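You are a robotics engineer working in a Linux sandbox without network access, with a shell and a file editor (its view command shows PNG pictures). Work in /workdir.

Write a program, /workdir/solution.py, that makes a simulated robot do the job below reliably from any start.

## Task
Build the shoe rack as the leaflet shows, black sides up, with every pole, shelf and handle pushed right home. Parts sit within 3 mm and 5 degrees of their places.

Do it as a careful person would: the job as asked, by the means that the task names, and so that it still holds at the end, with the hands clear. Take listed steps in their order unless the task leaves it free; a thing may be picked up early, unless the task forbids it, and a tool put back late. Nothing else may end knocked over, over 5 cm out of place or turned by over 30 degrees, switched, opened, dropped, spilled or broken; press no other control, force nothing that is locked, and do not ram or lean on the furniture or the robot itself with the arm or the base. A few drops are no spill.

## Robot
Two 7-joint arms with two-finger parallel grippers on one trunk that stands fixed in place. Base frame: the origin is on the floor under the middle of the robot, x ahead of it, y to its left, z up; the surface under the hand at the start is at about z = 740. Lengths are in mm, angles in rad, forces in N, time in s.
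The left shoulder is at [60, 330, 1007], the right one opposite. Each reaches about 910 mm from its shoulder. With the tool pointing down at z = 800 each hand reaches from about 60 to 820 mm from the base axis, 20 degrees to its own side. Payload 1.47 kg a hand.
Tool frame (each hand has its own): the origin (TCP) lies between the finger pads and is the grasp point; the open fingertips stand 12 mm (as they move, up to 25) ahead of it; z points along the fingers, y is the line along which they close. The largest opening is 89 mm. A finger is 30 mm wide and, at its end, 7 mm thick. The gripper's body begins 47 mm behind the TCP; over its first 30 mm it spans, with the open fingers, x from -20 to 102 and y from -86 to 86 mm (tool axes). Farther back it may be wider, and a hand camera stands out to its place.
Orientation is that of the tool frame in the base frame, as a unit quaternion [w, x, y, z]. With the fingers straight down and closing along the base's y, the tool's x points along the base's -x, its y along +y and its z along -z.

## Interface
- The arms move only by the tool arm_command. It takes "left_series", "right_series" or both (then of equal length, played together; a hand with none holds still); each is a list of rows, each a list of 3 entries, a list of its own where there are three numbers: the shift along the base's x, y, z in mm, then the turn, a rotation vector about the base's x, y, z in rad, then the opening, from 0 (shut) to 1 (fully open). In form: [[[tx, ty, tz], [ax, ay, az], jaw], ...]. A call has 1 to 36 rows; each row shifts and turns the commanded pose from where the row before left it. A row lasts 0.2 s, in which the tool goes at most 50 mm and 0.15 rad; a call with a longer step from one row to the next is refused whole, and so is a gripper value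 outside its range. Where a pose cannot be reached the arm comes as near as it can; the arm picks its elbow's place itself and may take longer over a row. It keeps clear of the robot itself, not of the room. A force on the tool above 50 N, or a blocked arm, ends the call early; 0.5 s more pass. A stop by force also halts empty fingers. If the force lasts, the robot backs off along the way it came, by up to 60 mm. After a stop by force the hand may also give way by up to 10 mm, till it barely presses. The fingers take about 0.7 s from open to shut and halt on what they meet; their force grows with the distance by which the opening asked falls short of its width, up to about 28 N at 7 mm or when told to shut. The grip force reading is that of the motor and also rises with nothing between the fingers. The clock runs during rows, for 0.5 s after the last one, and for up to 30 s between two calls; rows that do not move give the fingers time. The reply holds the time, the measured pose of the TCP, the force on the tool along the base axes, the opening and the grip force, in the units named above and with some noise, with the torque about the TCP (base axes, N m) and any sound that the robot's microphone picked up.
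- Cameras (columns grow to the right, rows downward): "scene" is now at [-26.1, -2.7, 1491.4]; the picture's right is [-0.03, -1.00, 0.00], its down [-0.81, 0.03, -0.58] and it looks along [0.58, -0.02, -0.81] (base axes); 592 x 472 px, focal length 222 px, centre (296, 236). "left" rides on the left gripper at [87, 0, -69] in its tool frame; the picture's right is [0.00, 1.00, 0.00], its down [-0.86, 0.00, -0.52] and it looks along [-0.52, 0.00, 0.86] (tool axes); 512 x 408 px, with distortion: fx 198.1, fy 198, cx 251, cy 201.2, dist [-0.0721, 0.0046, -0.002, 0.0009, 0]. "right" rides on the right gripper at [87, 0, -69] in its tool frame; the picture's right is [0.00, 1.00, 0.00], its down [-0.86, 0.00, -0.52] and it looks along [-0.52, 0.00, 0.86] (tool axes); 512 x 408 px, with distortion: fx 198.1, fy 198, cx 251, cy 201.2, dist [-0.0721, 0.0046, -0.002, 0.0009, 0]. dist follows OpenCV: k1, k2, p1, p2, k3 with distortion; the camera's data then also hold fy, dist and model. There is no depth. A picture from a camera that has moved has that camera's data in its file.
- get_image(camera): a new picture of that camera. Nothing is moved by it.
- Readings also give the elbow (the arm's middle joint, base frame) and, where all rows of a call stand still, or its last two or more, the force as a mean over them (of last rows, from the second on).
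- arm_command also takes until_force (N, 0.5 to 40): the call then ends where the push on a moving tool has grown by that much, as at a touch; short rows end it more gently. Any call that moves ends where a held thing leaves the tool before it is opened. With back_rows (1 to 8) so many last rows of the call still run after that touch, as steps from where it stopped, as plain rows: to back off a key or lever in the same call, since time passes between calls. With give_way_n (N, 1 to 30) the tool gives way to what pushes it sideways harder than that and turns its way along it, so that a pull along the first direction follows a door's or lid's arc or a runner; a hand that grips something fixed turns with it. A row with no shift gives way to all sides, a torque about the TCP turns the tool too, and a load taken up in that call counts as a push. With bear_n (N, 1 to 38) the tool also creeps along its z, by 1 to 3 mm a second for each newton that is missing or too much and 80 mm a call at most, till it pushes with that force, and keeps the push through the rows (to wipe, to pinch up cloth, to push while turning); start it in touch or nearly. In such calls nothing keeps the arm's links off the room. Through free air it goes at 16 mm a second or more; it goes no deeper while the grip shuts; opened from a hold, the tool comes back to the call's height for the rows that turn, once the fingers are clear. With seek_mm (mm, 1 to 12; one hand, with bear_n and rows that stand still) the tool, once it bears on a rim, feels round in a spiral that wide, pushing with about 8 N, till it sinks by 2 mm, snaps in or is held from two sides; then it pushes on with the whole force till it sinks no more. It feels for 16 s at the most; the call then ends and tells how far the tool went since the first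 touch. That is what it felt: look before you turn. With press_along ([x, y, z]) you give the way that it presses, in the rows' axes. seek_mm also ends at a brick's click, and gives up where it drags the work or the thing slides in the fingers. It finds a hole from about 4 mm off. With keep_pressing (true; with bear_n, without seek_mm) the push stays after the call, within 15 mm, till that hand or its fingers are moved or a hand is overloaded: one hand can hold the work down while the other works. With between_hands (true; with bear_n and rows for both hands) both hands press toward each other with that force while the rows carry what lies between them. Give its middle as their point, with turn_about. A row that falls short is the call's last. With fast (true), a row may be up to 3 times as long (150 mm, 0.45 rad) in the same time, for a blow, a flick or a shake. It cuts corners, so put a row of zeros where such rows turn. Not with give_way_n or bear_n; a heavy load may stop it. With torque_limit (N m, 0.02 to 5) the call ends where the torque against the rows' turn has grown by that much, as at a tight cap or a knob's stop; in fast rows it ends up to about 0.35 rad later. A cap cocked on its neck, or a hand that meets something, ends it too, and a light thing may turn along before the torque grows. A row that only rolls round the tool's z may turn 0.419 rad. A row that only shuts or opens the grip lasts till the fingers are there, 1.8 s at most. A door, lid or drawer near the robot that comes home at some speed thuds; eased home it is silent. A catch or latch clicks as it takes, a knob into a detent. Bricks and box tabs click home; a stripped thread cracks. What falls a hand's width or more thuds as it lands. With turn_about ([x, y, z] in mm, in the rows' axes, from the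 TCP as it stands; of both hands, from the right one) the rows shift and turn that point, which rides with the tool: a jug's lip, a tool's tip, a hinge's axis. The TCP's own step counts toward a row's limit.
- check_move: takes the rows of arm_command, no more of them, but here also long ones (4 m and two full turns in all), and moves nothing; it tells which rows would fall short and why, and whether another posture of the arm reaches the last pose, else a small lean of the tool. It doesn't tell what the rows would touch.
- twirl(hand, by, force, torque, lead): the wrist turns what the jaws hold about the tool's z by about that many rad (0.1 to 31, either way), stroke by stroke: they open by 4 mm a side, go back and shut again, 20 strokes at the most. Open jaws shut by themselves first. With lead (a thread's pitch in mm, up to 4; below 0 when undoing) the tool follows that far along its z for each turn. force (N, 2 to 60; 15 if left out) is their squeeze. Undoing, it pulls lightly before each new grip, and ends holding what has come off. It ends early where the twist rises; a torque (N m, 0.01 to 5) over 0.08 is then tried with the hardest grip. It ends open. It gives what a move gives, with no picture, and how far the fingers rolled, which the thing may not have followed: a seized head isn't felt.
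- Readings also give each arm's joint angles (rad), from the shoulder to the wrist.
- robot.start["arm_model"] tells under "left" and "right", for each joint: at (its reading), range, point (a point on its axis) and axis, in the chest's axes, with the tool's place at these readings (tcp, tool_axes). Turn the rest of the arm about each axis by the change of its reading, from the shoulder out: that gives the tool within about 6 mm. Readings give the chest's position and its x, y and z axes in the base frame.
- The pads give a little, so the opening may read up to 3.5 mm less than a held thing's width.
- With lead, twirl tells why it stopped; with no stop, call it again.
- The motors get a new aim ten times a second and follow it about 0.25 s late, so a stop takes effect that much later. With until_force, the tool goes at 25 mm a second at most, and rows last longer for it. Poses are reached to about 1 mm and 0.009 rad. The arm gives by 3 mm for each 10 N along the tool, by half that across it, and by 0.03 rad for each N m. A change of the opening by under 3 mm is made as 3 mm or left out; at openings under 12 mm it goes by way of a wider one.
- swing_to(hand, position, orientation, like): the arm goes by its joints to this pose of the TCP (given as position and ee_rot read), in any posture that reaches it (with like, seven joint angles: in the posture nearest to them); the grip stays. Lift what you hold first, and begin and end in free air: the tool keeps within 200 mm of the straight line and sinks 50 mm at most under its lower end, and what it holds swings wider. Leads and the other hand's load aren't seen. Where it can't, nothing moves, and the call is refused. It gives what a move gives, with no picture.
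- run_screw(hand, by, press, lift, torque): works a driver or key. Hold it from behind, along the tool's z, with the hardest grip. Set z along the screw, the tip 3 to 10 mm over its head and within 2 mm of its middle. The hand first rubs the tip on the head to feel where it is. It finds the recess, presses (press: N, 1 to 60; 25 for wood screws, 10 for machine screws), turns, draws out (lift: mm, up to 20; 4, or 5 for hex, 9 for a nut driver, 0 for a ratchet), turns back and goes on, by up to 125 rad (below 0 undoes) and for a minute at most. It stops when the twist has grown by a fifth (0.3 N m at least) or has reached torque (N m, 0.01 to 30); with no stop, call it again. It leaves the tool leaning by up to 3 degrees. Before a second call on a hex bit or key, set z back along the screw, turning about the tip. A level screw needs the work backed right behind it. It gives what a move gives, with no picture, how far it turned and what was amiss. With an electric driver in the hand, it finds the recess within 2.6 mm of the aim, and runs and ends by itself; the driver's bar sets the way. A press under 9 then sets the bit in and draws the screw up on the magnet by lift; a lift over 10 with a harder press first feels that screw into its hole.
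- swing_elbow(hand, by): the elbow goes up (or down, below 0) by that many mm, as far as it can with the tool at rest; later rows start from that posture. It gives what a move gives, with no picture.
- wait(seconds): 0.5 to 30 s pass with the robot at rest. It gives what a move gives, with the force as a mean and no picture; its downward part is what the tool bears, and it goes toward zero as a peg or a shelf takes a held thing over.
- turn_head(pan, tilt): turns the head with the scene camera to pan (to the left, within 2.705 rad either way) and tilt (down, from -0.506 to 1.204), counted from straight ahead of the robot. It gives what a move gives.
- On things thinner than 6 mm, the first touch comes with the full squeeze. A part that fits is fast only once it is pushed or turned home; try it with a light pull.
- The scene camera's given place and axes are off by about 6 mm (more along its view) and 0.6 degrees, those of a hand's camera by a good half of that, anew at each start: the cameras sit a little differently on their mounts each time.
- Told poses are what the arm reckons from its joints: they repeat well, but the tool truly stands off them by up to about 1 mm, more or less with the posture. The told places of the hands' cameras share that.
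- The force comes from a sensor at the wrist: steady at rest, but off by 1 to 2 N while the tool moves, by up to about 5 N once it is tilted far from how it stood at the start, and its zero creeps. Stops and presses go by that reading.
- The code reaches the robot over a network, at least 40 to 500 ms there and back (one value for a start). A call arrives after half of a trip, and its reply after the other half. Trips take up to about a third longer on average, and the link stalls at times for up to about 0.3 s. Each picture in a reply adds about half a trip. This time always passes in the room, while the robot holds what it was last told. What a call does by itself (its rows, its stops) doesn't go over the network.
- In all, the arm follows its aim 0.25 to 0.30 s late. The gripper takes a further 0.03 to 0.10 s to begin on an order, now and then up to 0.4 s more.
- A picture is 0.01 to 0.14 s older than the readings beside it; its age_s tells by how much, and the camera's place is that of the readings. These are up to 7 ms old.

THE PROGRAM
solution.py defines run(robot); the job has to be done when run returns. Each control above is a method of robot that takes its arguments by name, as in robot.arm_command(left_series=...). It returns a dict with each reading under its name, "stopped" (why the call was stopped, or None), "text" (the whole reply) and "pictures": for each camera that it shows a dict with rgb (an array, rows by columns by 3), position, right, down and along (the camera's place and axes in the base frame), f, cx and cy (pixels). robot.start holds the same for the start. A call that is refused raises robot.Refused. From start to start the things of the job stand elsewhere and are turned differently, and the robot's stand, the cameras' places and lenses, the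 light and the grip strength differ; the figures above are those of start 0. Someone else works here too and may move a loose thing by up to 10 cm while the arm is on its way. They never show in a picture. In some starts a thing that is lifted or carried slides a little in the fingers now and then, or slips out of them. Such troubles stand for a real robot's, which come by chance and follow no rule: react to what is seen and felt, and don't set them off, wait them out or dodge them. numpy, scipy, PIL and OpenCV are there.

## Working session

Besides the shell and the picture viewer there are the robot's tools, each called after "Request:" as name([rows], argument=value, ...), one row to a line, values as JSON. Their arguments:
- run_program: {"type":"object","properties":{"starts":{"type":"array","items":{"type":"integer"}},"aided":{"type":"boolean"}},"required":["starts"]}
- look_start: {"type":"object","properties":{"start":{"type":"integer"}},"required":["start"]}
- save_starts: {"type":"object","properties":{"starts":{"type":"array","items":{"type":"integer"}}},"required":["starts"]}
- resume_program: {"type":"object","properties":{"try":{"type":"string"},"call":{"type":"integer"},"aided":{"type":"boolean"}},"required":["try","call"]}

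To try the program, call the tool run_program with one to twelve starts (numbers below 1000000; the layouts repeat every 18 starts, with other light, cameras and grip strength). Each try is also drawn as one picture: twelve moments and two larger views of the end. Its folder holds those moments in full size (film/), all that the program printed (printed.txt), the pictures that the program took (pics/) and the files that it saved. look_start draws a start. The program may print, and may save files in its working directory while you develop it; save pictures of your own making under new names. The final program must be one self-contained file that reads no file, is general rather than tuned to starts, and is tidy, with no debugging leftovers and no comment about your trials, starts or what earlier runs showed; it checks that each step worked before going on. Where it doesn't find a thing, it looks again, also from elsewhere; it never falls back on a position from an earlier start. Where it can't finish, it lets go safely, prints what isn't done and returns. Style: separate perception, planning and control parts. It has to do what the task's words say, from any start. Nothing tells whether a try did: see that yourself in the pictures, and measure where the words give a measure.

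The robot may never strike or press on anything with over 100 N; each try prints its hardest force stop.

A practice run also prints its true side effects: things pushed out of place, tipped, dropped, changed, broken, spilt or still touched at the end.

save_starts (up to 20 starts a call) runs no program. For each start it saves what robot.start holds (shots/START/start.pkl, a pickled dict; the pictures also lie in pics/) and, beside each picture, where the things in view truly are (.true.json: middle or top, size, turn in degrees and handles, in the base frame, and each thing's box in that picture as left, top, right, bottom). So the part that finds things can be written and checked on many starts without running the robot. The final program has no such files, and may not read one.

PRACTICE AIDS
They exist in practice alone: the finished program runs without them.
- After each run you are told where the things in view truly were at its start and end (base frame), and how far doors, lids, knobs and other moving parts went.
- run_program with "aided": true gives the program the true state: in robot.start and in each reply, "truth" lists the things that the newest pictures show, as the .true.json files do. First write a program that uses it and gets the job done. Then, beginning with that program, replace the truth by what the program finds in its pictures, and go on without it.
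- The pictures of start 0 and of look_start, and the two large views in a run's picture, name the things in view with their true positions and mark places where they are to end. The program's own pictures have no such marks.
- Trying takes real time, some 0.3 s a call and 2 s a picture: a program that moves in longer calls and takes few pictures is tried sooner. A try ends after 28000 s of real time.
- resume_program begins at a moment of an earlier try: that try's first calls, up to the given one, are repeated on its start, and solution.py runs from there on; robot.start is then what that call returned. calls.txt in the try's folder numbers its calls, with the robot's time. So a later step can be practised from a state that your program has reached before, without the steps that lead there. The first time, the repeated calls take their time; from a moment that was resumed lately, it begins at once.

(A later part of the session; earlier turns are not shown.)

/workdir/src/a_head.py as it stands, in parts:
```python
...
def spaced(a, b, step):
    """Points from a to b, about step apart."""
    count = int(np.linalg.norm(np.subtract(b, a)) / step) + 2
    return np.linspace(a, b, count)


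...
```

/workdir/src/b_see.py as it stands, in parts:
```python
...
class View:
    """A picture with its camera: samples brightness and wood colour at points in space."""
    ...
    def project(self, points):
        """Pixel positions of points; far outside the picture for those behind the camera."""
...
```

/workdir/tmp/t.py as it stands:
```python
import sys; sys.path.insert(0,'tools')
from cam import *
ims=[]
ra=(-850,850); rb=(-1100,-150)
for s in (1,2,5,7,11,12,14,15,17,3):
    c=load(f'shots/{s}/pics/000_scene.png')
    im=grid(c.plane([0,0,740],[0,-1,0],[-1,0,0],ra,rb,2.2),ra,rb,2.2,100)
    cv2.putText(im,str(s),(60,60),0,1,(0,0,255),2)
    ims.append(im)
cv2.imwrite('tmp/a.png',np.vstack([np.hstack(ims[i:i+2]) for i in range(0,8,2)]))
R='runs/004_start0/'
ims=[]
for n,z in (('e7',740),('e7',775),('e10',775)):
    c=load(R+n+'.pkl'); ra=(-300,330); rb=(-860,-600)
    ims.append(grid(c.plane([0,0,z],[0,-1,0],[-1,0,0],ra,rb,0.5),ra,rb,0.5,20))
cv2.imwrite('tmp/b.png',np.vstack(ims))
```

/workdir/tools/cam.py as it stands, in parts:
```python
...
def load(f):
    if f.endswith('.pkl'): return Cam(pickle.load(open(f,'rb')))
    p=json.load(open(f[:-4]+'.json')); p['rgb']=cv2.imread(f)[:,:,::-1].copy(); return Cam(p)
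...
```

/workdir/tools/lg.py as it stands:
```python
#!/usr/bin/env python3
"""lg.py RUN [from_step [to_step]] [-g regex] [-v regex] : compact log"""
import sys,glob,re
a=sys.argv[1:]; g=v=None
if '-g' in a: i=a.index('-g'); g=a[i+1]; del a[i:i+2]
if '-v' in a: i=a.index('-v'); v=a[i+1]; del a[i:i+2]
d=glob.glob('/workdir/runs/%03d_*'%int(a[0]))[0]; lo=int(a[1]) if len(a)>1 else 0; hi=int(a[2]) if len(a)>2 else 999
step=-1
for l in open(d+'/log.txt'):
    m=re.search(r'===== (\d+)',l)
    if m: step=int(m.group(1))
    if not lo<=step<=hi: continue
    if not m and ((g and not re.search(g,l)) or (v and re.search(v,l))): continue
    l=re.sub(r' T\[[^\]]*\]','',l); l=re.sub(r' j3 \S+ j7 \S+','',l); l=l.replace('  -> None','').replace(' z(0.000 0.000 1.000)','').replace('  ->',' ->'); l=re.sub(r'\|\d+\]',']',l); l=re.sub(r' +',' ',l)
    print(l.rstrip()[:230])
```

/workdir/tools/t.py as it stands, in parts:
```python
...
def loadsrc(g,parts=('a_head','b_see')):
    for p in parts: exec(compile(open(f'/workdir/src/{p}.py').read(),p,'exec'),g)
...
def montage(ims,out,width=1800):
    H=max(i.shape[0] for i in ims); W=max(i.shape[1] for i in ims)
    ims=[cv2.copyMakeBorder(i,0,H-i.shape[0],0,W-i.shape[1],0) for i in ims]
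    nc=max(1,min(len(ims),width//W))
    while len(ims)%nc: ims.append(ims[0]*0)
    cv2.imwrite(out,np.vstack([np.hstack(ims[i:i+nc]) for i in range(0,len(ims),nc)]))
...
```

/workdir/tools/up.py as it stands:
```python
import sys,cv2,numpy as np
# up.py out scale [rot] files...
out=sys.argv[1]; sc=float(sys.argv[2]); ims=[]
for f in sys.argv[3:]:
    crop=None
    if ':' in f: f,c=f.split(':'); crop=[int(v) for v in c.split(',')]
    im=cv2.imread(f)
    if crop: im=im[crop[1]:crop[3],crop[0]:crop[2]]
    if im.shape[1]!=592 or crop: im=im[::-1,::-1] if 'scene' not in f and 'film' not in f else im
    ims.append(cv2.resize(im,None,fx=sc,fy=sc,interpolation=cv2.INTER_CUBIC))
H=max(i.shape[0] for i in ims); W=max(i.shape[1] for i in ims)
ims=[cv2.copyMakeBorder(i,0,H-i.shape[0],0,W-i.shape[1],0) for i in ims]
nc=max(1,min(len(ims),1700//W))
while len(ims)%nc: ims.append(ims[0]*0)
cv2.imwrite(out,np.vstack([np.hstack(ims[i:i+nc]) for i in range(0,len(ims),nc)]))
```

```bash
cd /workdir; python3 tools/lg.py 31 -v 'best_stance|grip ->' | cut -c1-190 | head -120
```

```text
[749] ===== 17 left handle
[749] route [(460, -240, 1220), (300, -476, 1220), (300, -476, 1180)] gap 10 stretch 550
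[750] travel right at <298.7 -477.6 1180.0 y-31.58 z(-0.000 -0.000 -1.000)> F[ 0.2 -0.2 -0.3] o0.0 sw10
[751] grip -> 26.100 left at <459.0 167.9 1162.6 y-22.04 z(0.081 -0.032 -0.996)> F[-0.5 0.9 1.6] o26.1 sw-3
[751] route [(459, 167, 1203), (256, 98, 1203), (256, 98, 892)] gap 11 stretch 549
[752] travel left at <255.2 99.0 892.2 y94.42 z(0.249 0.265 -0.931)> F[-0.6 0.5 1. ] o26.1 sw-49
[753] >> left hand out of reach, approached as far as the arm can: row 1
[753] raise_elbow left at <256.3 98.9 892.8 y94.29 z(0.251 0.258 -0.933)> F[-0.4 1.1 1.4] o26.1 sw-1
[754] view 754 left
[754] truth
[754] find_on_table -> (<254.7 129.9 748.5 y-0.74>, 0.806)
[754] find_handle -> <254.7 129.9 748.5 y-0.74>
[754] route [(304, 129, 801)] gap 15 stretch 279
[755] travel left at <303.7 130.1 801.4 y89.23 z(0.205 0.004 -0.979)> F[-0.4 1.1 1.3] o26.1 sw3
[756] view 756 left
[756] truth
[756] find_on_table -> (<254.4 128.8 748.5 y-0.60>, 0.619)
[756] find_handle -> <254.4 128.8 748.5 y-0.60>
[757] align left at <303.5 129.3 801.3 y89.12 z(0.207 -0.000 -0.978)> F[-0.2 1.2 1.5] o26.1 sw3
[758] touch -> True left at <303.4 128.7 768.4 y89.12 z(0.207 -0.000 -0.978)> F[-0.5 0.8 1.7] o26.1 sw1
[760] grip -> 14.800 left at <303.4 128.8 769.4 y89.25 z(0.207 -0.006 -0.978)> F[0. 0.7 3. ] o14.8 sw1
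[761] route [(241, 256, 1057)] gap 2 stretch 287
[762] travel left at <241.0 256.9 1056.8 y89.03 z(0.208 -0.002 -0.978)> F[-0.5 0.6 1.3] o14.8 sw34
[762] route [(241, 256, 1262), (391, 158, 1262), (391, 158, 1222)] gap 27 stretch 488
[763] travel left at <391.0 159.6 1222.7 y-0.02 z(0.000 -0.974 0.226)> F[0.7 0.4 1.4] o14.8 sw116
[764] raise_elbow left at <391.3 159.6 1222.3 y-0.02 z(0.000 -0.974 0.226)> F[0.7 0.1 1.1] o14.8 sw62
[765] view 765 left
[765] HELD handle truth-belief [0.3 0.3 0. ] tilt 0 yaw 90.0
[765] truth ha[392, 138, 1199]|90.0,0
[765] find_held_handle -> <390.9 137.0 1174.3 y73.94 z(-0.003 1.000 -0.011)>
[766] travel left at <476.7 219.9 1216.8 y0.00 z(0.000 -0.976 0.219)> F[0.6 0.5 1.4] o14.8 sw61
[767] view 767 left
[767] HELD handle truth-belief [ 0.6 0.3 -0.7] tilt 1 yaw 90.0
[767] truth ha[477, 198, 1193]|90.0,1
[767] find_sockets -> {(1, 1):[ 560.4 168.9 1128. ]}
[768] travel left at <458.8 192.6 1196.1 y0.00 z(0.000 -0.976 0.219)> F[0.8 0.7 1.4] o14.8 sw60
[769] align left at <459.8 191.0 1196.1 y0.00 z(0.000 -0.976 0.218)> F[0.7 0.8 1.5] o14.8 sw60
[770] touch -> True left at <459.2 190.0 1183.7 y-0.23 z(-0.004 -0.976 0.218)> F[0.4 0.5 2.1] o14.8 sw60
[771] touch -> True left at <459.2 190.8 1182.6 y-0.23 z(-0.004 -0.974 0.226)> F[0.9 0.6 3.2] o14.8 sw60
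[772] grip -> 29.600 left at <459.4 190.8 1182.3 y-0.23 z(-0.004 -0.977 0.211)> F[0.5 0. 1.7] o29.6 sw59
[774] grip -> 0.000 left at <459.7 249.2 1168.3 y-0.23 z(-0.004 -0.977 0.211)> F[0.6 0.5 1.6] o0.0 sw61
[774] route [(471, 164, 1236)] gap 54 stretch 582
[775] travel left at <470.5 163.2 1235.9 y-21.95 z(0.085 -0.025 -0.996)> F[-0.2 0.9 1.3] o0.0 sw5
[775] align left at <470.5 163.2 1235.9 y-21.95 z(0.085 -0.025 -0.996)> F[-0.2 0.9 1.3] o0.0 sw5
[776] touch -> True left at <471.7 163.3 1220.9 y-21.94 z(0.084 -0.027 -0.996)> F[-0.3 0.7 1.9] o0.0 sw7
[784] press -> (1186.705, 42.400) left at <471.1 165.7 1216.1 y-22.07 z(0.088 -0.029 -0.996)> F[-0.5 2.6 10.3] o0.0 sw9
[785] travel left at <469.8 164.7 1235.2 y-22.08 z(0.088 -0.027 -0.996)> F[-0.3 0.9 1. ] o0.0 sw6
[785] press_home -> -1.795
[785] route [(534, 165, 1237)] gap 83 stretch 599
[786] travel left at <534.0 167.0 1236.7 y-19.11 z(0.165 -0.050 -0.985)> F[-0.4 1.4 1.5] o0.0 sw-9
[788] align left at <533.5 165.5 1236.7 y-19.11 z(0.167 -0.050 -0.985)> F[-0.5 0.9 1.6] o0.0 sw-9
[789] touch -> True left at <533.7 165.9 1219.8 y-19.12 z(0.168 -0.048 -0.985)> F[-0.1 0.5 1.4] o0.0 sw-5
[795] press -> (1187.093, 35.400) left at <533.2 165.8 1214.4 y-19.12 z(0.171 -0.051 -0.984)> F[-0.1 0.4 4.9] o0.0 sw-3
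[796] travel left at <534.0 164.7 1236.7 y-19.06 z(0.168 -0.060 -0.984)> F[-0.5 0.8 1.3] o0.0 sw-8
[796] press_home -> -1.407
[796] route [(406, 163, 1236)] gap 83 stretch 599
[797] travel left at <404.7 162.6 1235.2 y-25.67 z(0.084 -0.044 -0.995)> F[-0.6 0.9 1.4] o0.0 sw21
[797] align left at <404.7 162.6 1235.2 y-25.67 z(0.084 -0.044 -0.995)> F[-0.6 0.9 1.4] o0.0 sw21
[798] touch -> True left at <405.5 163.0 1216.8 y-25.55 z(0.080 -0.045 -0.996)> F[-0.3 0.5 2.1] o0.0 sw21
[804] press -> (1185.629, 36.400) left at <405.3 163.0 1211.9 y-25.56 z(0.075 -0.040 -0.996)> F[-0.6 1. 4.3] o0.0 sw21
[805] travel left at <405.6 162.2 1235.9 y-26.16 z(0.074 -0.034 -0.997)> F[-0.5 1.1 1.5] o0.0 sw19
[805] press_home -> -2.871
[805] ===== 18 right handle
[805] route [(406, 163, 1276), (300, 406, 1276), (300, 406, 1180)] gap 21 stretch 583
[806] travel left at <300.0 404.9 1179.9 y17.49 z(-0.007 0.005 -1.000)> F[-0.5 0.8 1.4] o0.0 sw64
[807] >> left hand out of reach, approached as far as the arm can: row 1
[807] raise_elbow left at <300.3 404.3 1180.3 y17.25 z(-0.007 0.003 -1.000)> F[0.1 0.7 1.2] o0.0 sw12
[808] grip -> 26.100 right at <298.9 -477.3 1180.1 y-31.58 z(-0.000 -0.000 -1.000)> F[ 0.2 -0.2 -0.2] o26.1 sw10
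[808] route [(300, -476, 1180), (256, -172, 1180), (256, -172, 892)] gap 41 stretch 467
[809] travel right at <256.1 -173.7 892.3 y-94.15 z(0.251 -0.260 -0.932)> F[ 0. 0. -0.3] o26.1 sw-95
[810] raise_elbow right at <255.5 -173.2 891.9 y-94.01 z(0.250 -0.256 -0.934)> F[ 0.2 0.2 -0.4] o26.1 sw-23
[811] view 811 right
[811] truth ha[461, 169, 1151]|90.0,0
[811] find_on_table -> (<259.9 -114.3 748.5 y1.32>, 0.760)
[811] find_handle -> <259.9 -114.3 748.5 y1.32>
[811] route [(309, -113, 801)] gap 11 stretch 220
[812] travel right at <308.0 -113.9 801.3 y-89.11 z(0.201 0.003 -0.980)> F[ 0.2 0. -0.9] o26.1 sw-6
[813] view 813 right
[813] truth ha[461, 169, 1151]|90.0,0
[813] find_on_table -> (<259.6 -114.9 748.5 y1.45>, 0.640)
[813] find_handle -> <259.6 -114.9 748.5 y1.45>
[817] align right at <308.8 -113.2 802.0 y-89.09 z(0.204 0.006 -0.979)> F[ 0. -0.3 -0.4] o26.1 sw-6
[818] touch -> True right at <308.3 -112.7 768.4 y-88.94 z(0.200 0.005 -0.980)> F[-1.5 -1.2 4.2] o26.1 sw-2
[820] grip -> 14.800 right at <308.1 -112.5 769.2 y-89.02 z(0.207 0.003 -0.978)> F[0. 0. 0.] o14.8 sw-2
[821] route [(240, -328, 1057)] gap -5 stretch 282
[822] travel right at <241.4 -327.9 1057.2 y-89.02 z(0.208 0.005 -0.978)> F[ 0. 0.2 -0.6] o14.8 sw31
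[822] route [(240, -328, 1262), (389, -229, 1262), (389, -229, 1222)] gap 27 stretch 485
[823] travel right at <390.5 -228.8 1221.4 y-0.05 z(0.002 0.972 0.236)> F[ 0. 0.1 -0.3] o14.8 sw106
[824] raise_elbow right at <390.7 -229.6 1222.0 y0.20 z(-0.002 0.972 0.233)> F[-0.1 0.3 -0.6] o14.8 sw46
[825] view 825 right
[825] HELD handle truth-belief [ 0.7 -0.3 -1.4] tilt 0 yaw -90.0
[825] truth ha[461, 169, 1151]|90.0,0 ha[392, -208, 1198]|-90.0,0
[825] find_held_handle
[825] EXC Mishap('the handle was not seen in the hand')
[825] ===== 18 right handle
[825] route [(389, -229, 1222)] gap 27 stretch 319
[826] travel right at <390.7 -229.5 1221.9 y0.36 z(-0.005 0.972 0.233)> F[ 0.1 0. -0.5] o14.8 sw46
[827] >> right hand out of reach, approached as far as the arm can: row 1
[827] raise_elbow right at <390.6 -229.2 1222.0 y0.27 z(-0.004 0.972 0.233)> F[ 0.1 0.1 -0.5] o14.8 sw10
[828] view 828 right
[828] HELD handle truth-belief [ 0.8 -0.7 -1.4] tilt 0 yaw -90.0
[828] truth ha[461, 169, 1151]|90.0,0 ha[392, -208, 1198]|-90.0,0
[828] find_held_handle -> <391.5 -207.3 1174.2 y-108.83 z(0.005 -1.000 -0.006)>
[829] travel right at <475.3 -288.6 1216.6 y0.27 z(-0.004 0.973 0.232)> F[ 0. 0. -0.1] o14.8 sw-2
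[830] view 830 right
[830] HELD handle truth-belief [ 0.8 -0.1 -0.8] tilt 0 yaw -90.0
[830] truth ha[461, 169, 1151]|90.0,0 ha[477, -267, 1193]|-90.0,0
[830] find_sockets -> {(1, -1):[ 560.5 -232.5 1128. ]}
[831] travel right at <459.3 -254.2 1195.8 y0.27 z(-0.004 0.972 0.233)> F[-0.1 0.3 -0.2] o14.8 sw0
[832] align right at <458.3 -255.2 1196.0 y0.27 z(-0.004 0.972 0.233)> F[ 0. 0. -0.4] o14.8 sw0
[833] touch -> True right at <458.6 -255.0 1185.8 y-0.05 z(0.002 0.974 0.226)> F[ 0.1 -0.5 1.3] o14.8 sw0
[834] touch -> True right at <458.0 -254.9 1183.5 y-0.16 z(0.003 0.973 0.232)> F[ 0.1 -0.8 1.6] o14.8 sw0
[835] grip -> 29.600 right at <458.0 -254.9 1183.6 y-0.10 z(0.004 0.972 0.233)> F[-0.1 0. 0.5] o29.6 sw0
[837] grip -> 0.000 right at <458.3 -313.2 1169.4 y-0.27 z(0.007 0.973 0.232)> F[-0.2 0. 0. ] o0.0 sw-5
[837] route [(472, -230, 1236)] gap 55 stretch 571
[838] travel right at <472.6 -228.6 1235.8 y13.00 z(0.089 0.016 -0.996)> F[-0.2 -0.1 -0.3] o0.0 sw0
[839] align right at <471.3 -230.5 1235.5 y12.99 z(0.087 0.016 -0.996)> F[ 0.2 -0.1 -0.3] o0.0 sw0
[840] touch -> True right at <471.7 -230.3 1222.1 y12.99 z(0.087 0.016 -0.996)> F[ 0.5 -0.1 0.5] o0.0 sw0
[850] press -> (1153.737, 0.000) right at <472.6 -231.0 1178.1 y13.21 z(0.059 0.015 -0.998)> F[ 0.3 -0.1 -0.2] o0.0 sw0
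[851] travel right at <471.1 -228.7 1235.3 y13.79 z(0.080 0.024 -0.997)> F[ 0.5 0.9 -0.6] o0.0 sw0
```

View /workdir/runs/031_start0/film.png

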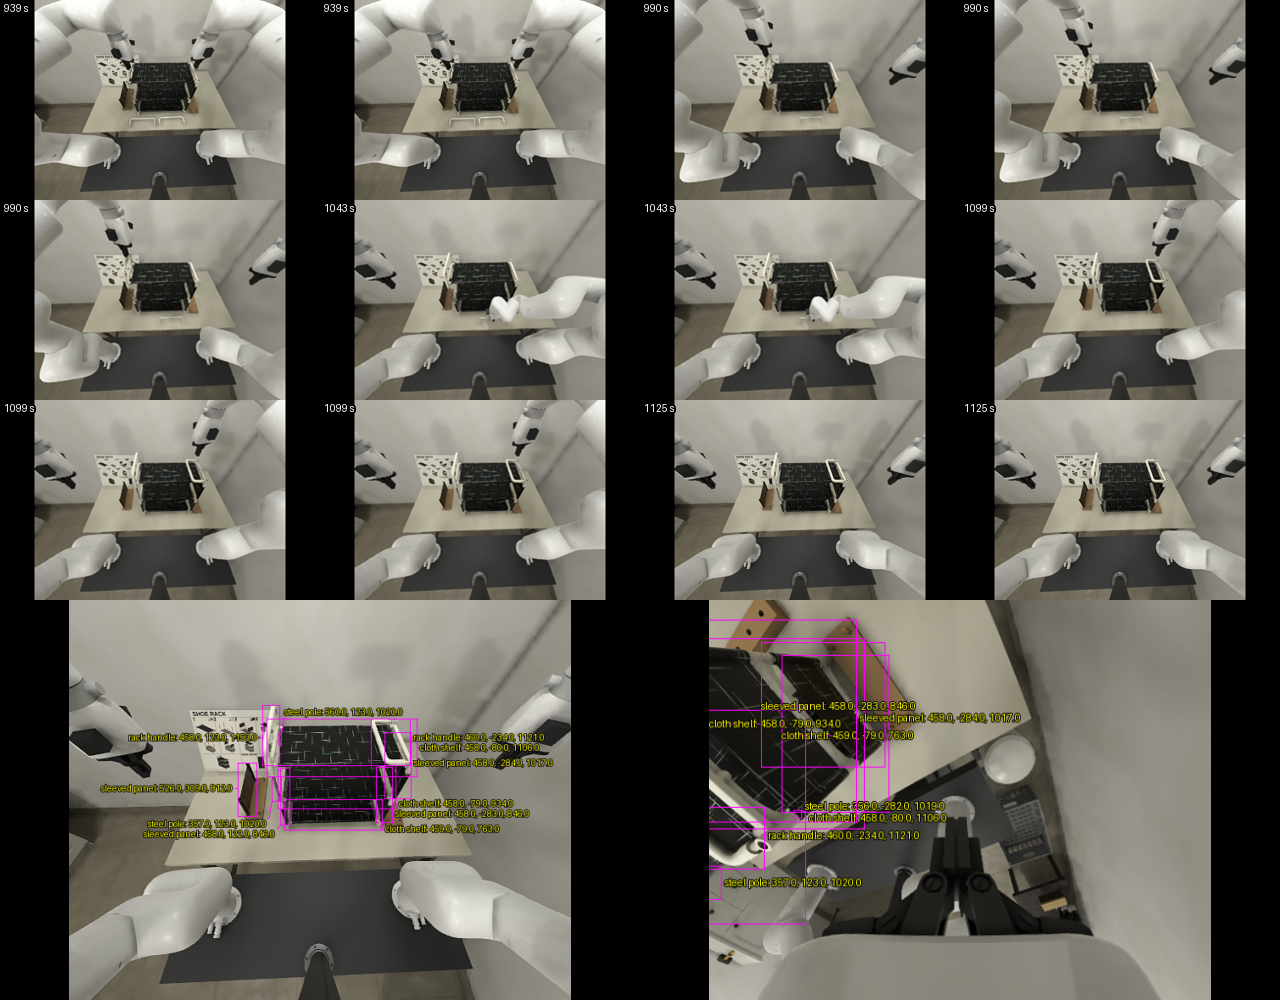

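```bash
cd /workdir; python3 tools/up.py tmp/a.png 1.1 runs/031_start0/v0765.png runs/031_start0/v0767.png runs/031_start0/v0825.png runs/031_start0/v0828.png runs/031_start0/v0830.png runs/031_start0/v0813.png; sed -n 836,852p runs/031_start0/calls.txt
```

```text
836 1078.9 s arm_command
837 1080.5 s arm_command
838 1084.0 s arm_command
839 1084.8 s arm_command
840 1087.1 s arm_command
841 1088.3 s arm_command
842 1089.5 s arm_command
843 1090.8 s arm_command
844 1091.9 s arm_command
845 1092.9 s arm_command
846 1093.9 s arm_command
847 1094.7 s arm_command
848 1095.5 s arm_command
849 1096.5 s arm_command
850 1097.3 s arm_command
851 1099.2 s arm_command
852 1100.0 s arm_command
```

View /workdir/tmp/a.png

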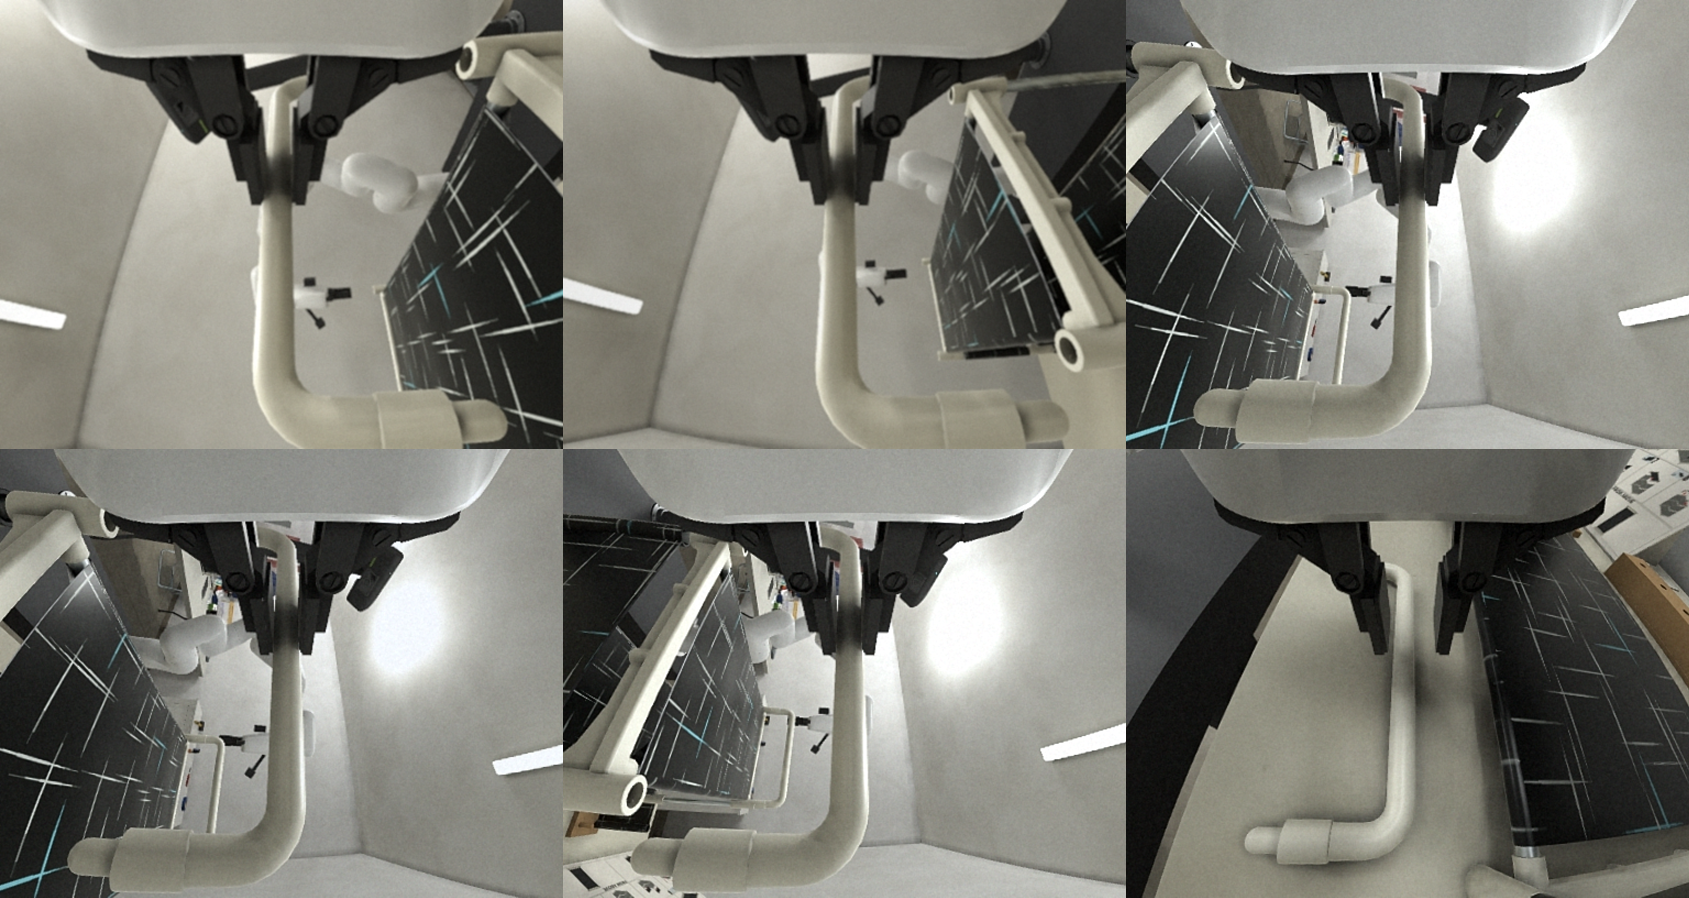

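```bash
cd /workdir; cat > tmp/w.py <<'E'
import sys; sys.path.insert(0,'tools')
from t import *
g=globals(); loadsrc(g)
ims=[]
for s in (0,15,14,11):
    st=pickle.load(open(f'shots/{s}/start.pkl','rb')); p=st['pictures']['scene']; v=View(p)
    im=cv2.resize(p['rgb'][:,:,::-1],None,fx=1.5,fy=1.5)
    for y,c in ((-500,(0,0,255)),(-600,(0,255,255)),(-700,(0,255,0)),(-800,(255,0,0)),(-900,(255,0,255))):
        for z in (740,0):
            uv=v.project(spaced((0,y,z),(1000,y,z),25 if z else 60))*1.5
            for u,w in uv: cv2.circle(im,(int(u),int(w)),1 if z else 2,c,-1)
    ims.append(im[80:560,330:])
montage(ims,'tmp/a.png',1200)
E
python3 tmp/w.py
```

```text
(no output)
```

View /workdir/tmp/a.png

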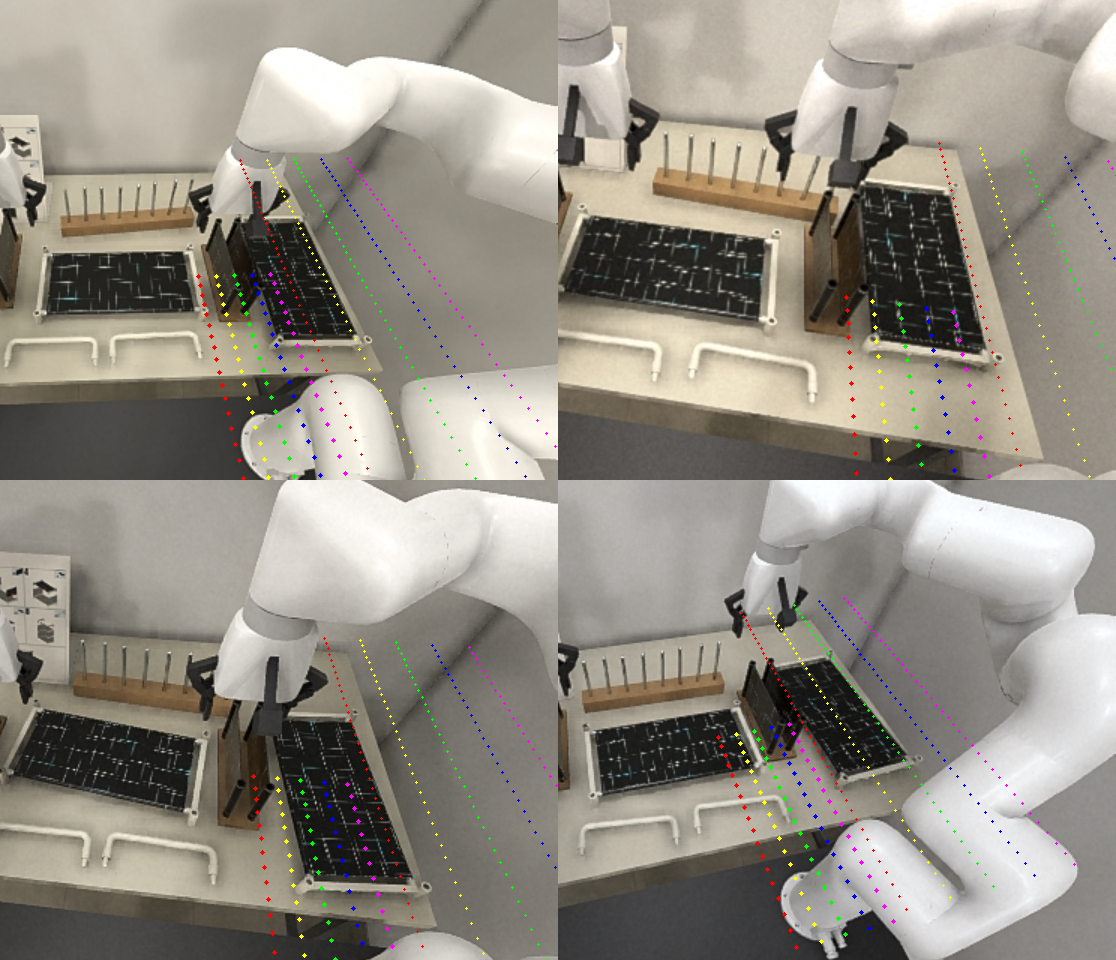

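```bash
cd /workdir; ls; wc -l src/*.py; cat src/a_head.py src/c_plan.py
```

```text
pics
runs
shots
solution.py
src
start0
tmp
tools
  150 src/a_head.py
  376 src/b_see.py
  214 src/c_plan.py
  163 src/d_move.py
  104 src/dev.py
  497 src/e_job.py
    5 src/f_run.py
 1509 total
"""Builds a three-tier shoe rack with two arms.

The file has four parts: perception (finding parts in pictures), planning (choosing hand poses that
can be reached and keep clear), control (moving, gripping and pressing) and the job itself.
Lengths are in mm, angles in rad and forces in N. A pose is a 4 x 4 matrix.
"""
import contextlib
import functools
import itertools

import cv2
import numpy as np
from scipy.optimize import least_squares
from scipy.spatial.transform import Rotation

HANDS = ("left", "right")
SIDE = {"left": 1, "right": -1}
OTHER = {"left": "right", "right": "left"}
AHEAD, LEFT, UP = np.eye(3)
DEG = np.pi / 180

# Sizes of the parts.
TABLE_Z = 740.0
HALF_SPAN = 101.5        # from the middle of a rack's end to a socket; panels and handles match it
HALF_LENGTH = 203.0      # from the middle of a shelf to an end bar
SHELF_HEIGHT = 46.0
SOCKET_BORE = 5.25
SOCKET_DEPTH = 16.5
END_BAR_TOP = 33.0
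END_BAR_WIDTH = 12.0
POLE_LENGTH = 158.0
POLE_RADIUS = 5.0
PANEL_HEIGHT = 120.0
SLEEVE_BORE = 7.5
SLEEVE_RADIUS = 9.5
HANDLE_HEIGHT = 53.0     # from the collars' seats to the middle of the bar
HANDLE_RADIUS = 7.5
HANDLE_BEND = 20.0
COLLAR_RADIUS = 8.5
COLLAR_LENGTH = 20.5
PEG_LENGTH = 16.0
BLOCK_SIZE = (50.0, 400.0, 38.0)
BLOCK_FLOOR = 6.0
HOLE_PITCH = 50.0
HOLE_RADIUS = 5.5
STAND_SIZE = (250.0, 80.0, 12.0)
PANEL_PITCH = 50.0
LEAFLET_SIZE = (10.0, 480.0, 300.0)
LEAFLET_LEAN = 25 * DEG
TIER = SHELF_HEIGHT + POLE_LENGTH - 2 * SOCKET_DEPTH


class Mishap(Exception):
    """Something went otherwise than planned; the step may still be done by trying again."""


# ======================================================================================
# Geometry
# ======================================================================================

def unit(v):
    v = np.asarray(v, float)
    return v / np.maximum(np.linalg.norm(v, axis=-1, keepdims=True), 1e-9)


def shift(*offset):
    pose = np.eye(4)
    pose[:3, 3] = np.hstack(offset)
    return pose


def turn(rotation_vector, about=(0, 0, 0)):
    pose = np.eye(4)
    pose[:3, :3] = Rotation.from_rotvec(rotation_vector).as_matrix()
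    pose[:3, 3] = about - pose[:3, :3] @ about
    return pose


def frame(origin, z, x):
    """The pose at origin with this z axis and its x axis as near to x as can be."""
    z = unit(z)
    y = unit(np.cross(z, x))
    pose = shift(origin)
    pose[:3, :3] = np.column_stack([np.cross(y, z), y, z])
    return pose


def level(origin, yaw):
    return shift(origin) @ turn(yaw * UP)


def nudge(pose, step, pivot=(0, 0, 0)):
    """The pose after a small shift and a turn about a pivot, all given in its own axes."""
    return pose @ shift(step[:3]) @ turn(step[3:], pivot)


def inverse(pose):
    return np.linalg.inv(pose)


def place(pose, points):
    return np.asarray(points, float) @ pose[:3, :3].T + pose[:3, 3]


def origin_of(pose):
    return pose[:3, 3].copy()


def yaw_of(pose):
    return np.arctan2(pose[1, 0], pose[0, 0])


def moved_to(pose, origin):
    return shift(origin - pose[:3, 3]) @ pose


def difference(start, end):
    """The shift and the turn, in base axes, that lead from one pose to another."""
    return end[:3, 3] - start[:3, 3], Rotation.from_matrix(end[:3, :3] @ start[:3, :3].T).as_rotvec()


def blend(start, end, share):
    offset, rotation = difference(start, end)
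    return shift(share * offset) @ turn(share * rotation, start[:3, 3]) @ start


def spaced(a, b, step):
    """Points from a to b, about step apart."""
    count = int(np.linalg.norm(np.subtract(b, a)) / step) + 2
    return np.linspace(a, b, count)


def corner(x_sign, y_sign, z=SHELF_HEIGHT):
    """A socket's place in the frame of a shelf: x across it, y along it, z up from its feet."""
    return np.array([x_sign * HALF_SPAN, y_sign * HALF_LENGTH, z])


def shelf_between(near, far, near_side, across):
    """The pose of a shelf from the middles of its ends, at socket height, and the direction across it."""
    along = unit(near - far) * near_side
    return frame(near, np.cross(across, along), np.cross(along, np.cross(across, along))) @ shift(-corner(0, near_side))


def hole_in_block(hole, z=BLOCK_SIZE[2]):
    """A hole's place in the frame of the block; the holes are counted from the left."""
    return np.array([0, (3.5 - hole) * HOLE_PITCH, z])


CORNERS = list(itertools.product((-1, 1), (1, -1)))


# ======================================================================================
# Planning
# ======================================================================================

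UPPER_ARM, FOREARM = 297.7, 351.1
WRIST_BACK, WRIST_ASIDE = 247.0, 76.0
EASY_STRETCH, FULL_STRETCH = 600.0, 636.0
CAMERA_IN_TOOL = np.array([87.0, 0.0, -69.0])


class Layout:
    """Where the parts are believed to be, and what of the rack stands."""

    def __init__(self):
        self.rack = None          # pose of the base shelf
        self.block = self.leaflet = None
        self.full_holes = list(range(8))
        self.spare_shelves, self.stands, self.spare_handles = {}, {}, {}
        self.full_slots = {hand: [-1, 1] for hand in HANDS}
        self.top_level = 0
        self.rack_poles, self.rack_panels, self.rack_handles = [], [], []

    def fence_off_leaflet(self):
        """The leaflet leans back from behind the left spare shelf, to the left of the block."""
        to_rack = inverse(self.rack)
        behind = place(to_rack @ self.spare_shelves["left"], [corner(*signs) for signs in CORNERS])[:, 0].max()
        beside = place(to_rack @ self.block, (0, BLOCK_SIZE[1] / 2, 0))[1]
        self.leaflet = self.rack @ shift(behind + 15, beside + 20 + LEAFLET_SIZE[1] / 2, 0) @ turn(LEAFLET_LEAN * LEFT)

    def shelf(self, storey):
        return self.rack @ shift(0, 0, storey * TIER)

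    def socket(self, storey, signs):
        return place(self.shelf(storey), corner(*signs))

    def pole_top(self, storey, signs):
        return self.socket(storey, signs) + (POLE_LENGTH - SOCKET_DEPTH) * UP

    def rack_end(self, storey, side):
        """The pose midway between the mouths of the two sockets at one end of a shelf."""
        return self.shelf(storey) @ shift(0, side * HALF_LENGTH, SHELF_HEIGHT)

    def hole_floor(self, hole):
        return place(self.block, hole_in_block(hole, BLOCK_FLOOR))

    def empty_holes(self):
        return [hole for hole in range(8) if hole not in self.full_holes]

    def slot(self, hand, slot):
        """The pose of the middle of a panel's top edge; slot 1 is the one further from the rack."""
        return self.stands[hand] @ shift(0, slot * SIDE[hand] * PANEL_PITCH / 2, STAND_SIZE[2] + PANEL_HEIGHT)

    def boxes(self):
        """Everything that is in the way, by name: the pose of its foot's middle, and its size."""
        pole = (2 * POLE_RADIUS + 4, 2 * POLE_RADIUS + 4, POLE_LENGTH)
        shelf = (2 * HALF_SPAN + 17, 2 * HALF_LENGTH + 17, SHELF_HEIGHT)
        panel = (2 * (HALF_SPAN + SLEEVE_RADIUS), 2 * SLEEVE_RADIUS, PANEL_HEIGHT)
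        boxes = {"table": (shift(600, 0, TABLE_Z - 40), (860, 1800, 40))}
        if self.rack is None:
            return boxes
        boxes["block"] = (self.block, BLOCK_SIZE)
        boxes["leaflet"] = (self.leaflet, LEAFLET_SIZE)
        boxes.update({("hole", hole): (shift(self.hole_floor(hole)), pole) for hole in self.full_holes})
        boxes.update({("spare", hand): (pose, shelf) for hand, pose in self.spare_shelves.items()})
        for hand, slots in self.full_slots.items():
            boxes.update({("slot", hand, slot): (self.slot(hand, slot) @ shift(-PANEL_HEIGHT * UP), panel) for slot in slots})
        boxes.update({("shelf", storey): (self.shelf(storey), shelf) for storey in range(self.top_level + 1)})
        for storey, signs in self.rack_poles:
            boxes["pole", storey, signs] = (shift(self.pole_top(storey, signs) - POLE_LENGTH * UP), pole)
        boxes.update({("panel", storey, side): (self.rack_end(storey, side), panel) for storey, side in self.rack_panels})
        boxes.update({("handle", side): (self.rack_end(2, side), panel[:2] + (62,)) for side in self.rack_handles})
        return boxes


def tool_pose(tcp, heading, tilt):
    """Fingers down, the camera toward heading; with tilt the fingers lean that way too."""
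    ahead = np.array([np.cos(heading), np.sin(heading), 0])
    return frame(tcp, np.sin(tilt) * ahead - np.cos(tilt) * UP, np.cos(tilt) * ahead + np.sin(tilt) * UP)


def viewing_pose(target, heading, tilt, distance, off_axis=22 * DEG):
    """The tool pose from which the hand's camera sees target, that far off the fingers' direction."""
    sight = CAMERA_IN_TOOL + distance * np.array([-np.sin(off_axis), 0, np.cos(off_axis)])
    return tool_pose(target, heading, tilt) @ shift(-sight)


def hand_balls(opening):
    """Balls (x, y, z, radius) in the tool frame that cover the gripper and its camera."""
    tip, gap = fingertip_reach(opening), opening / 2
    balls = [(92, 0, -78, 20), (70, 0, -120, 12), (0, 0, -195, 41), (0, 0, -247, 48), (0, 0, -68, 25)]
    for s in (1, -1):
        balls += [(x, s * (gap + 3.5), tip - 5, 5) for x in (-10, 10)]
        balls += [(x, s * (gap + 6), tip - 22, 8) for x in (-8, 8)]
        balls += [(0, s * (gap + 9), tip - 42, 14), (0, s * (gap + 26), -48, 14), (0, s * (46 + 0.6 * gap), -52, 13)]
        balls += [(0, s * 27, -70, 26), (0, s * 20, -110, 32), (0, s * 10, -150, 39)]
    return np.array(balls, float)


def rod_balls(a, b, radius):
    points = spaced(a, b, max(2 * radius, 20))
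    return np.column_stack([points, np.full(len(points), radius)])


class Planner:
    """Chooses among hand poses and ways by how well the arm reaches and keeps clear."""

    def __init__(self, robot, layout):
        self.layout = layout
        chest = np.array(robot.start["chest position"])
        self.shoulder = {hand: chest + robot.start["arm_model"][hand]["point"][0] for hand in HANDS}

    def bearing(self, hand, point):
        """The direction from the shoulder to a point, seen from above."""
        offset = point - self.shoulder[hand]
        return np.arctan2(offset[1], offset[0])

    def wrists(self, hand, poses):
        along = poses[..., :3, 2]
        back = poses[..., :3, 3] - WRIST_BACK * along
        home = self.shoulder[hand] - back
        return back + WRIST_ASIDE * unit(home - along * np.sum(home * along, axis=-1, keepdims=True))

    def stretch(self, hand, poses):
        return np.linalg.norm(self.wrists(hand, poses) - self.shoulder[hand], axis=-1)

    def elbow_droop(self, hand, pose, elbow):
        """How far the elbow is under the highest place that it can have with the hand at this pose."""
        line = unit(self.wrists(hand, pose) - self.shoulder[hand])
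        arm = elbow - self.shoulder[hand]
        bulge = arm - line * (arm @ line)
        return np.linalg.norm(bulge) * np.hypot(line[0], line[1]) - bulge[2]

    def balls(self, hand, poses, opening, load=None):
        """For each pose, balls that cover the hand, what it holds, the wrist and the forearm."""
        local = hand_balls(opening) if load is None else np.vstack([hand_balls(opening), load])
        centres = np.einsum("nij,kj->nki", poses[:, :3, :3], local[:, :3]) + poses[:, None, :3, 3]
        wrists = self.wrists(hand, poses)
        home = unit(self.shoulder[hand] - wrists)
        rise = unit(UP - home * home[:, 2:])
        span = self.stretch(hand, poses)[:, None]
        angle = np.arccos(np.clip((FOREARM ** 2 + span ** 2 - UPPER_ARM ** 2) / (2 * FOREARM * span), -1, 1)) + 0.15
        lengths = np.array([0, 60, 120, 180, 240, 300])[None, :, None]
        arm = wrists[:, None] + lengths * (np.cos(angle) * home + np.sin(angle) * rise)[:, None]
        return np.concatenate([centres, arm], axis=1), np.concatenate([local[:, 3], [56, 50, 48, 48, 52, 56]])

    def gaps(self, hand, poses, opening, load=None, ignore=()):
        """For each pose, the least distance between the arm with its load and anything else."""
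        centres, radii = self.balls(hand, poses, opening, load)
        least = np.full(len(poses), np.inf)
        for name, (foot, size) in self.layout.boxes().items():
            if name not in ignore:
                outside = np.abs(place(inverse(foot @ shift(0, 0, size[2] / 2)), centres)) - np.divide(size, 2)
                distance = np.linalg.norm(np.maximum(outside, 0), axis=-1) + np.minimum(outside.max(axis=-1), 0)
                least = np.minimum(least, (distance - radii).min(axis=1))
        return least

    def strain(self, hand, path, opening, load=None, ignore=(), margin=25.0):
        """What speaks against a path: coming near things, and stretching the arm."""
        poses = [path[0]]
        for start, end in zip(path, path[1:]):
            offset, rotation = difference(start, end)
            count = int(max(np.linalg.norm(offset) / 25, np.linalg.norm(rotation) / 0.12)) + 1
            poses += [blend(start, end, (k + 1) / count) for k in range(count)]
        poses = np.array(poses)
        gaps, stretch = self.gaps(hand, poses, opening, load, ignore), self.stretch(hand, poses).max()
        crowding = np.sum(np.maximum(margin - gaps, 0) ** 2) / margin + 100 * max(4 - gaps.min(), 0)
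        return crowding + max(stretch - EASY_STRETCH, 0) ** 2 / 30 + 100 * max(stretch - FULL_STRETCH, 0)

    def within_reach(self, hand, pose):
        """The pose, drawn toward the shoulder if the arm would have to stretch for it."""
        for _ in range(3):
            home = unit((self.shoulder[hand] - origin_of(pose)) * (1, 1, 0))
            pose = shift(home * max(self.stretch(hand, pose) - EASY_STRETCH - 15, 0)) @ pose
        return pose

    def route(self, hand, start, goal, opening, load=None, ignore=()):
        """Poses that lead from start to goal: straight, or up and over."""
        routes = [[goal]]
        for rise in (0, 40, 80, 130, 180, 240):
            height = max(start[2, 3], goal[2, 3]) + rise
            over = [self.within_reach(hand, shift((height - pose[2, 3]) * UP) @ pose) for pose in (start, goal)]
            routes.append(over + [goal])

        def cost(route):
            length = np.linalg.norm(np.diff([origin_of(pose) for pose in [start] + route], axis=0), axis=1).sum()
            return length / 10 + self.strain(hand, [start] + route, opening, load, ignore, margin=45.0)

        return min(routes, key=cost)

    def best_stance(self, hand, point, path_for, opening, tilts, ignore=(), swings=(0, -15, 15, -30, 30, -50, 50, -75, 75)):
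        """The heading and tilt for working at a point; path_for gives the poses that they lead to."""
        def cost(stance):
            swing, tilt = stance
            path = path_for(self.bearing(hand, point) + swing * DEG, tilt)
            return abs(swing) / 5 + tilts.index(tilt) * 2 + self.strain(hand, path, opening, None, ignore)

        swing, tilt = min(itertools.product(swings, tilts), key=cost)
        return self.bearing(hand, point) + swing * DEG, tilt

    def best_hold(self, hand, holds, paths, opening, ignore=()):
        """Of the hand's poses on a part, in order of liking, the one that suits the part's paths best."""
        def cost(index):
            return 2 * index + sum(self.strain(hand, [pose @ holds[index] for pose in path], opening, None, ignore)
                                   for path in paths)

        return holds[min(range(len(holds)), key=cost)]

    def rest(self, hand):
        """A pose off to the hand's side, clear of the rack and of the other arm."""
        y = SIDE[hand] * 400.0 if self.layout.rack is None else self.layout.rack[1, 3] + SIDE[hand] * 440.0
        tcp = np.array([300.0, y, 1180.0])
        return tool_pose(tcp, self.bearing(hand, tcp), 0)
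```

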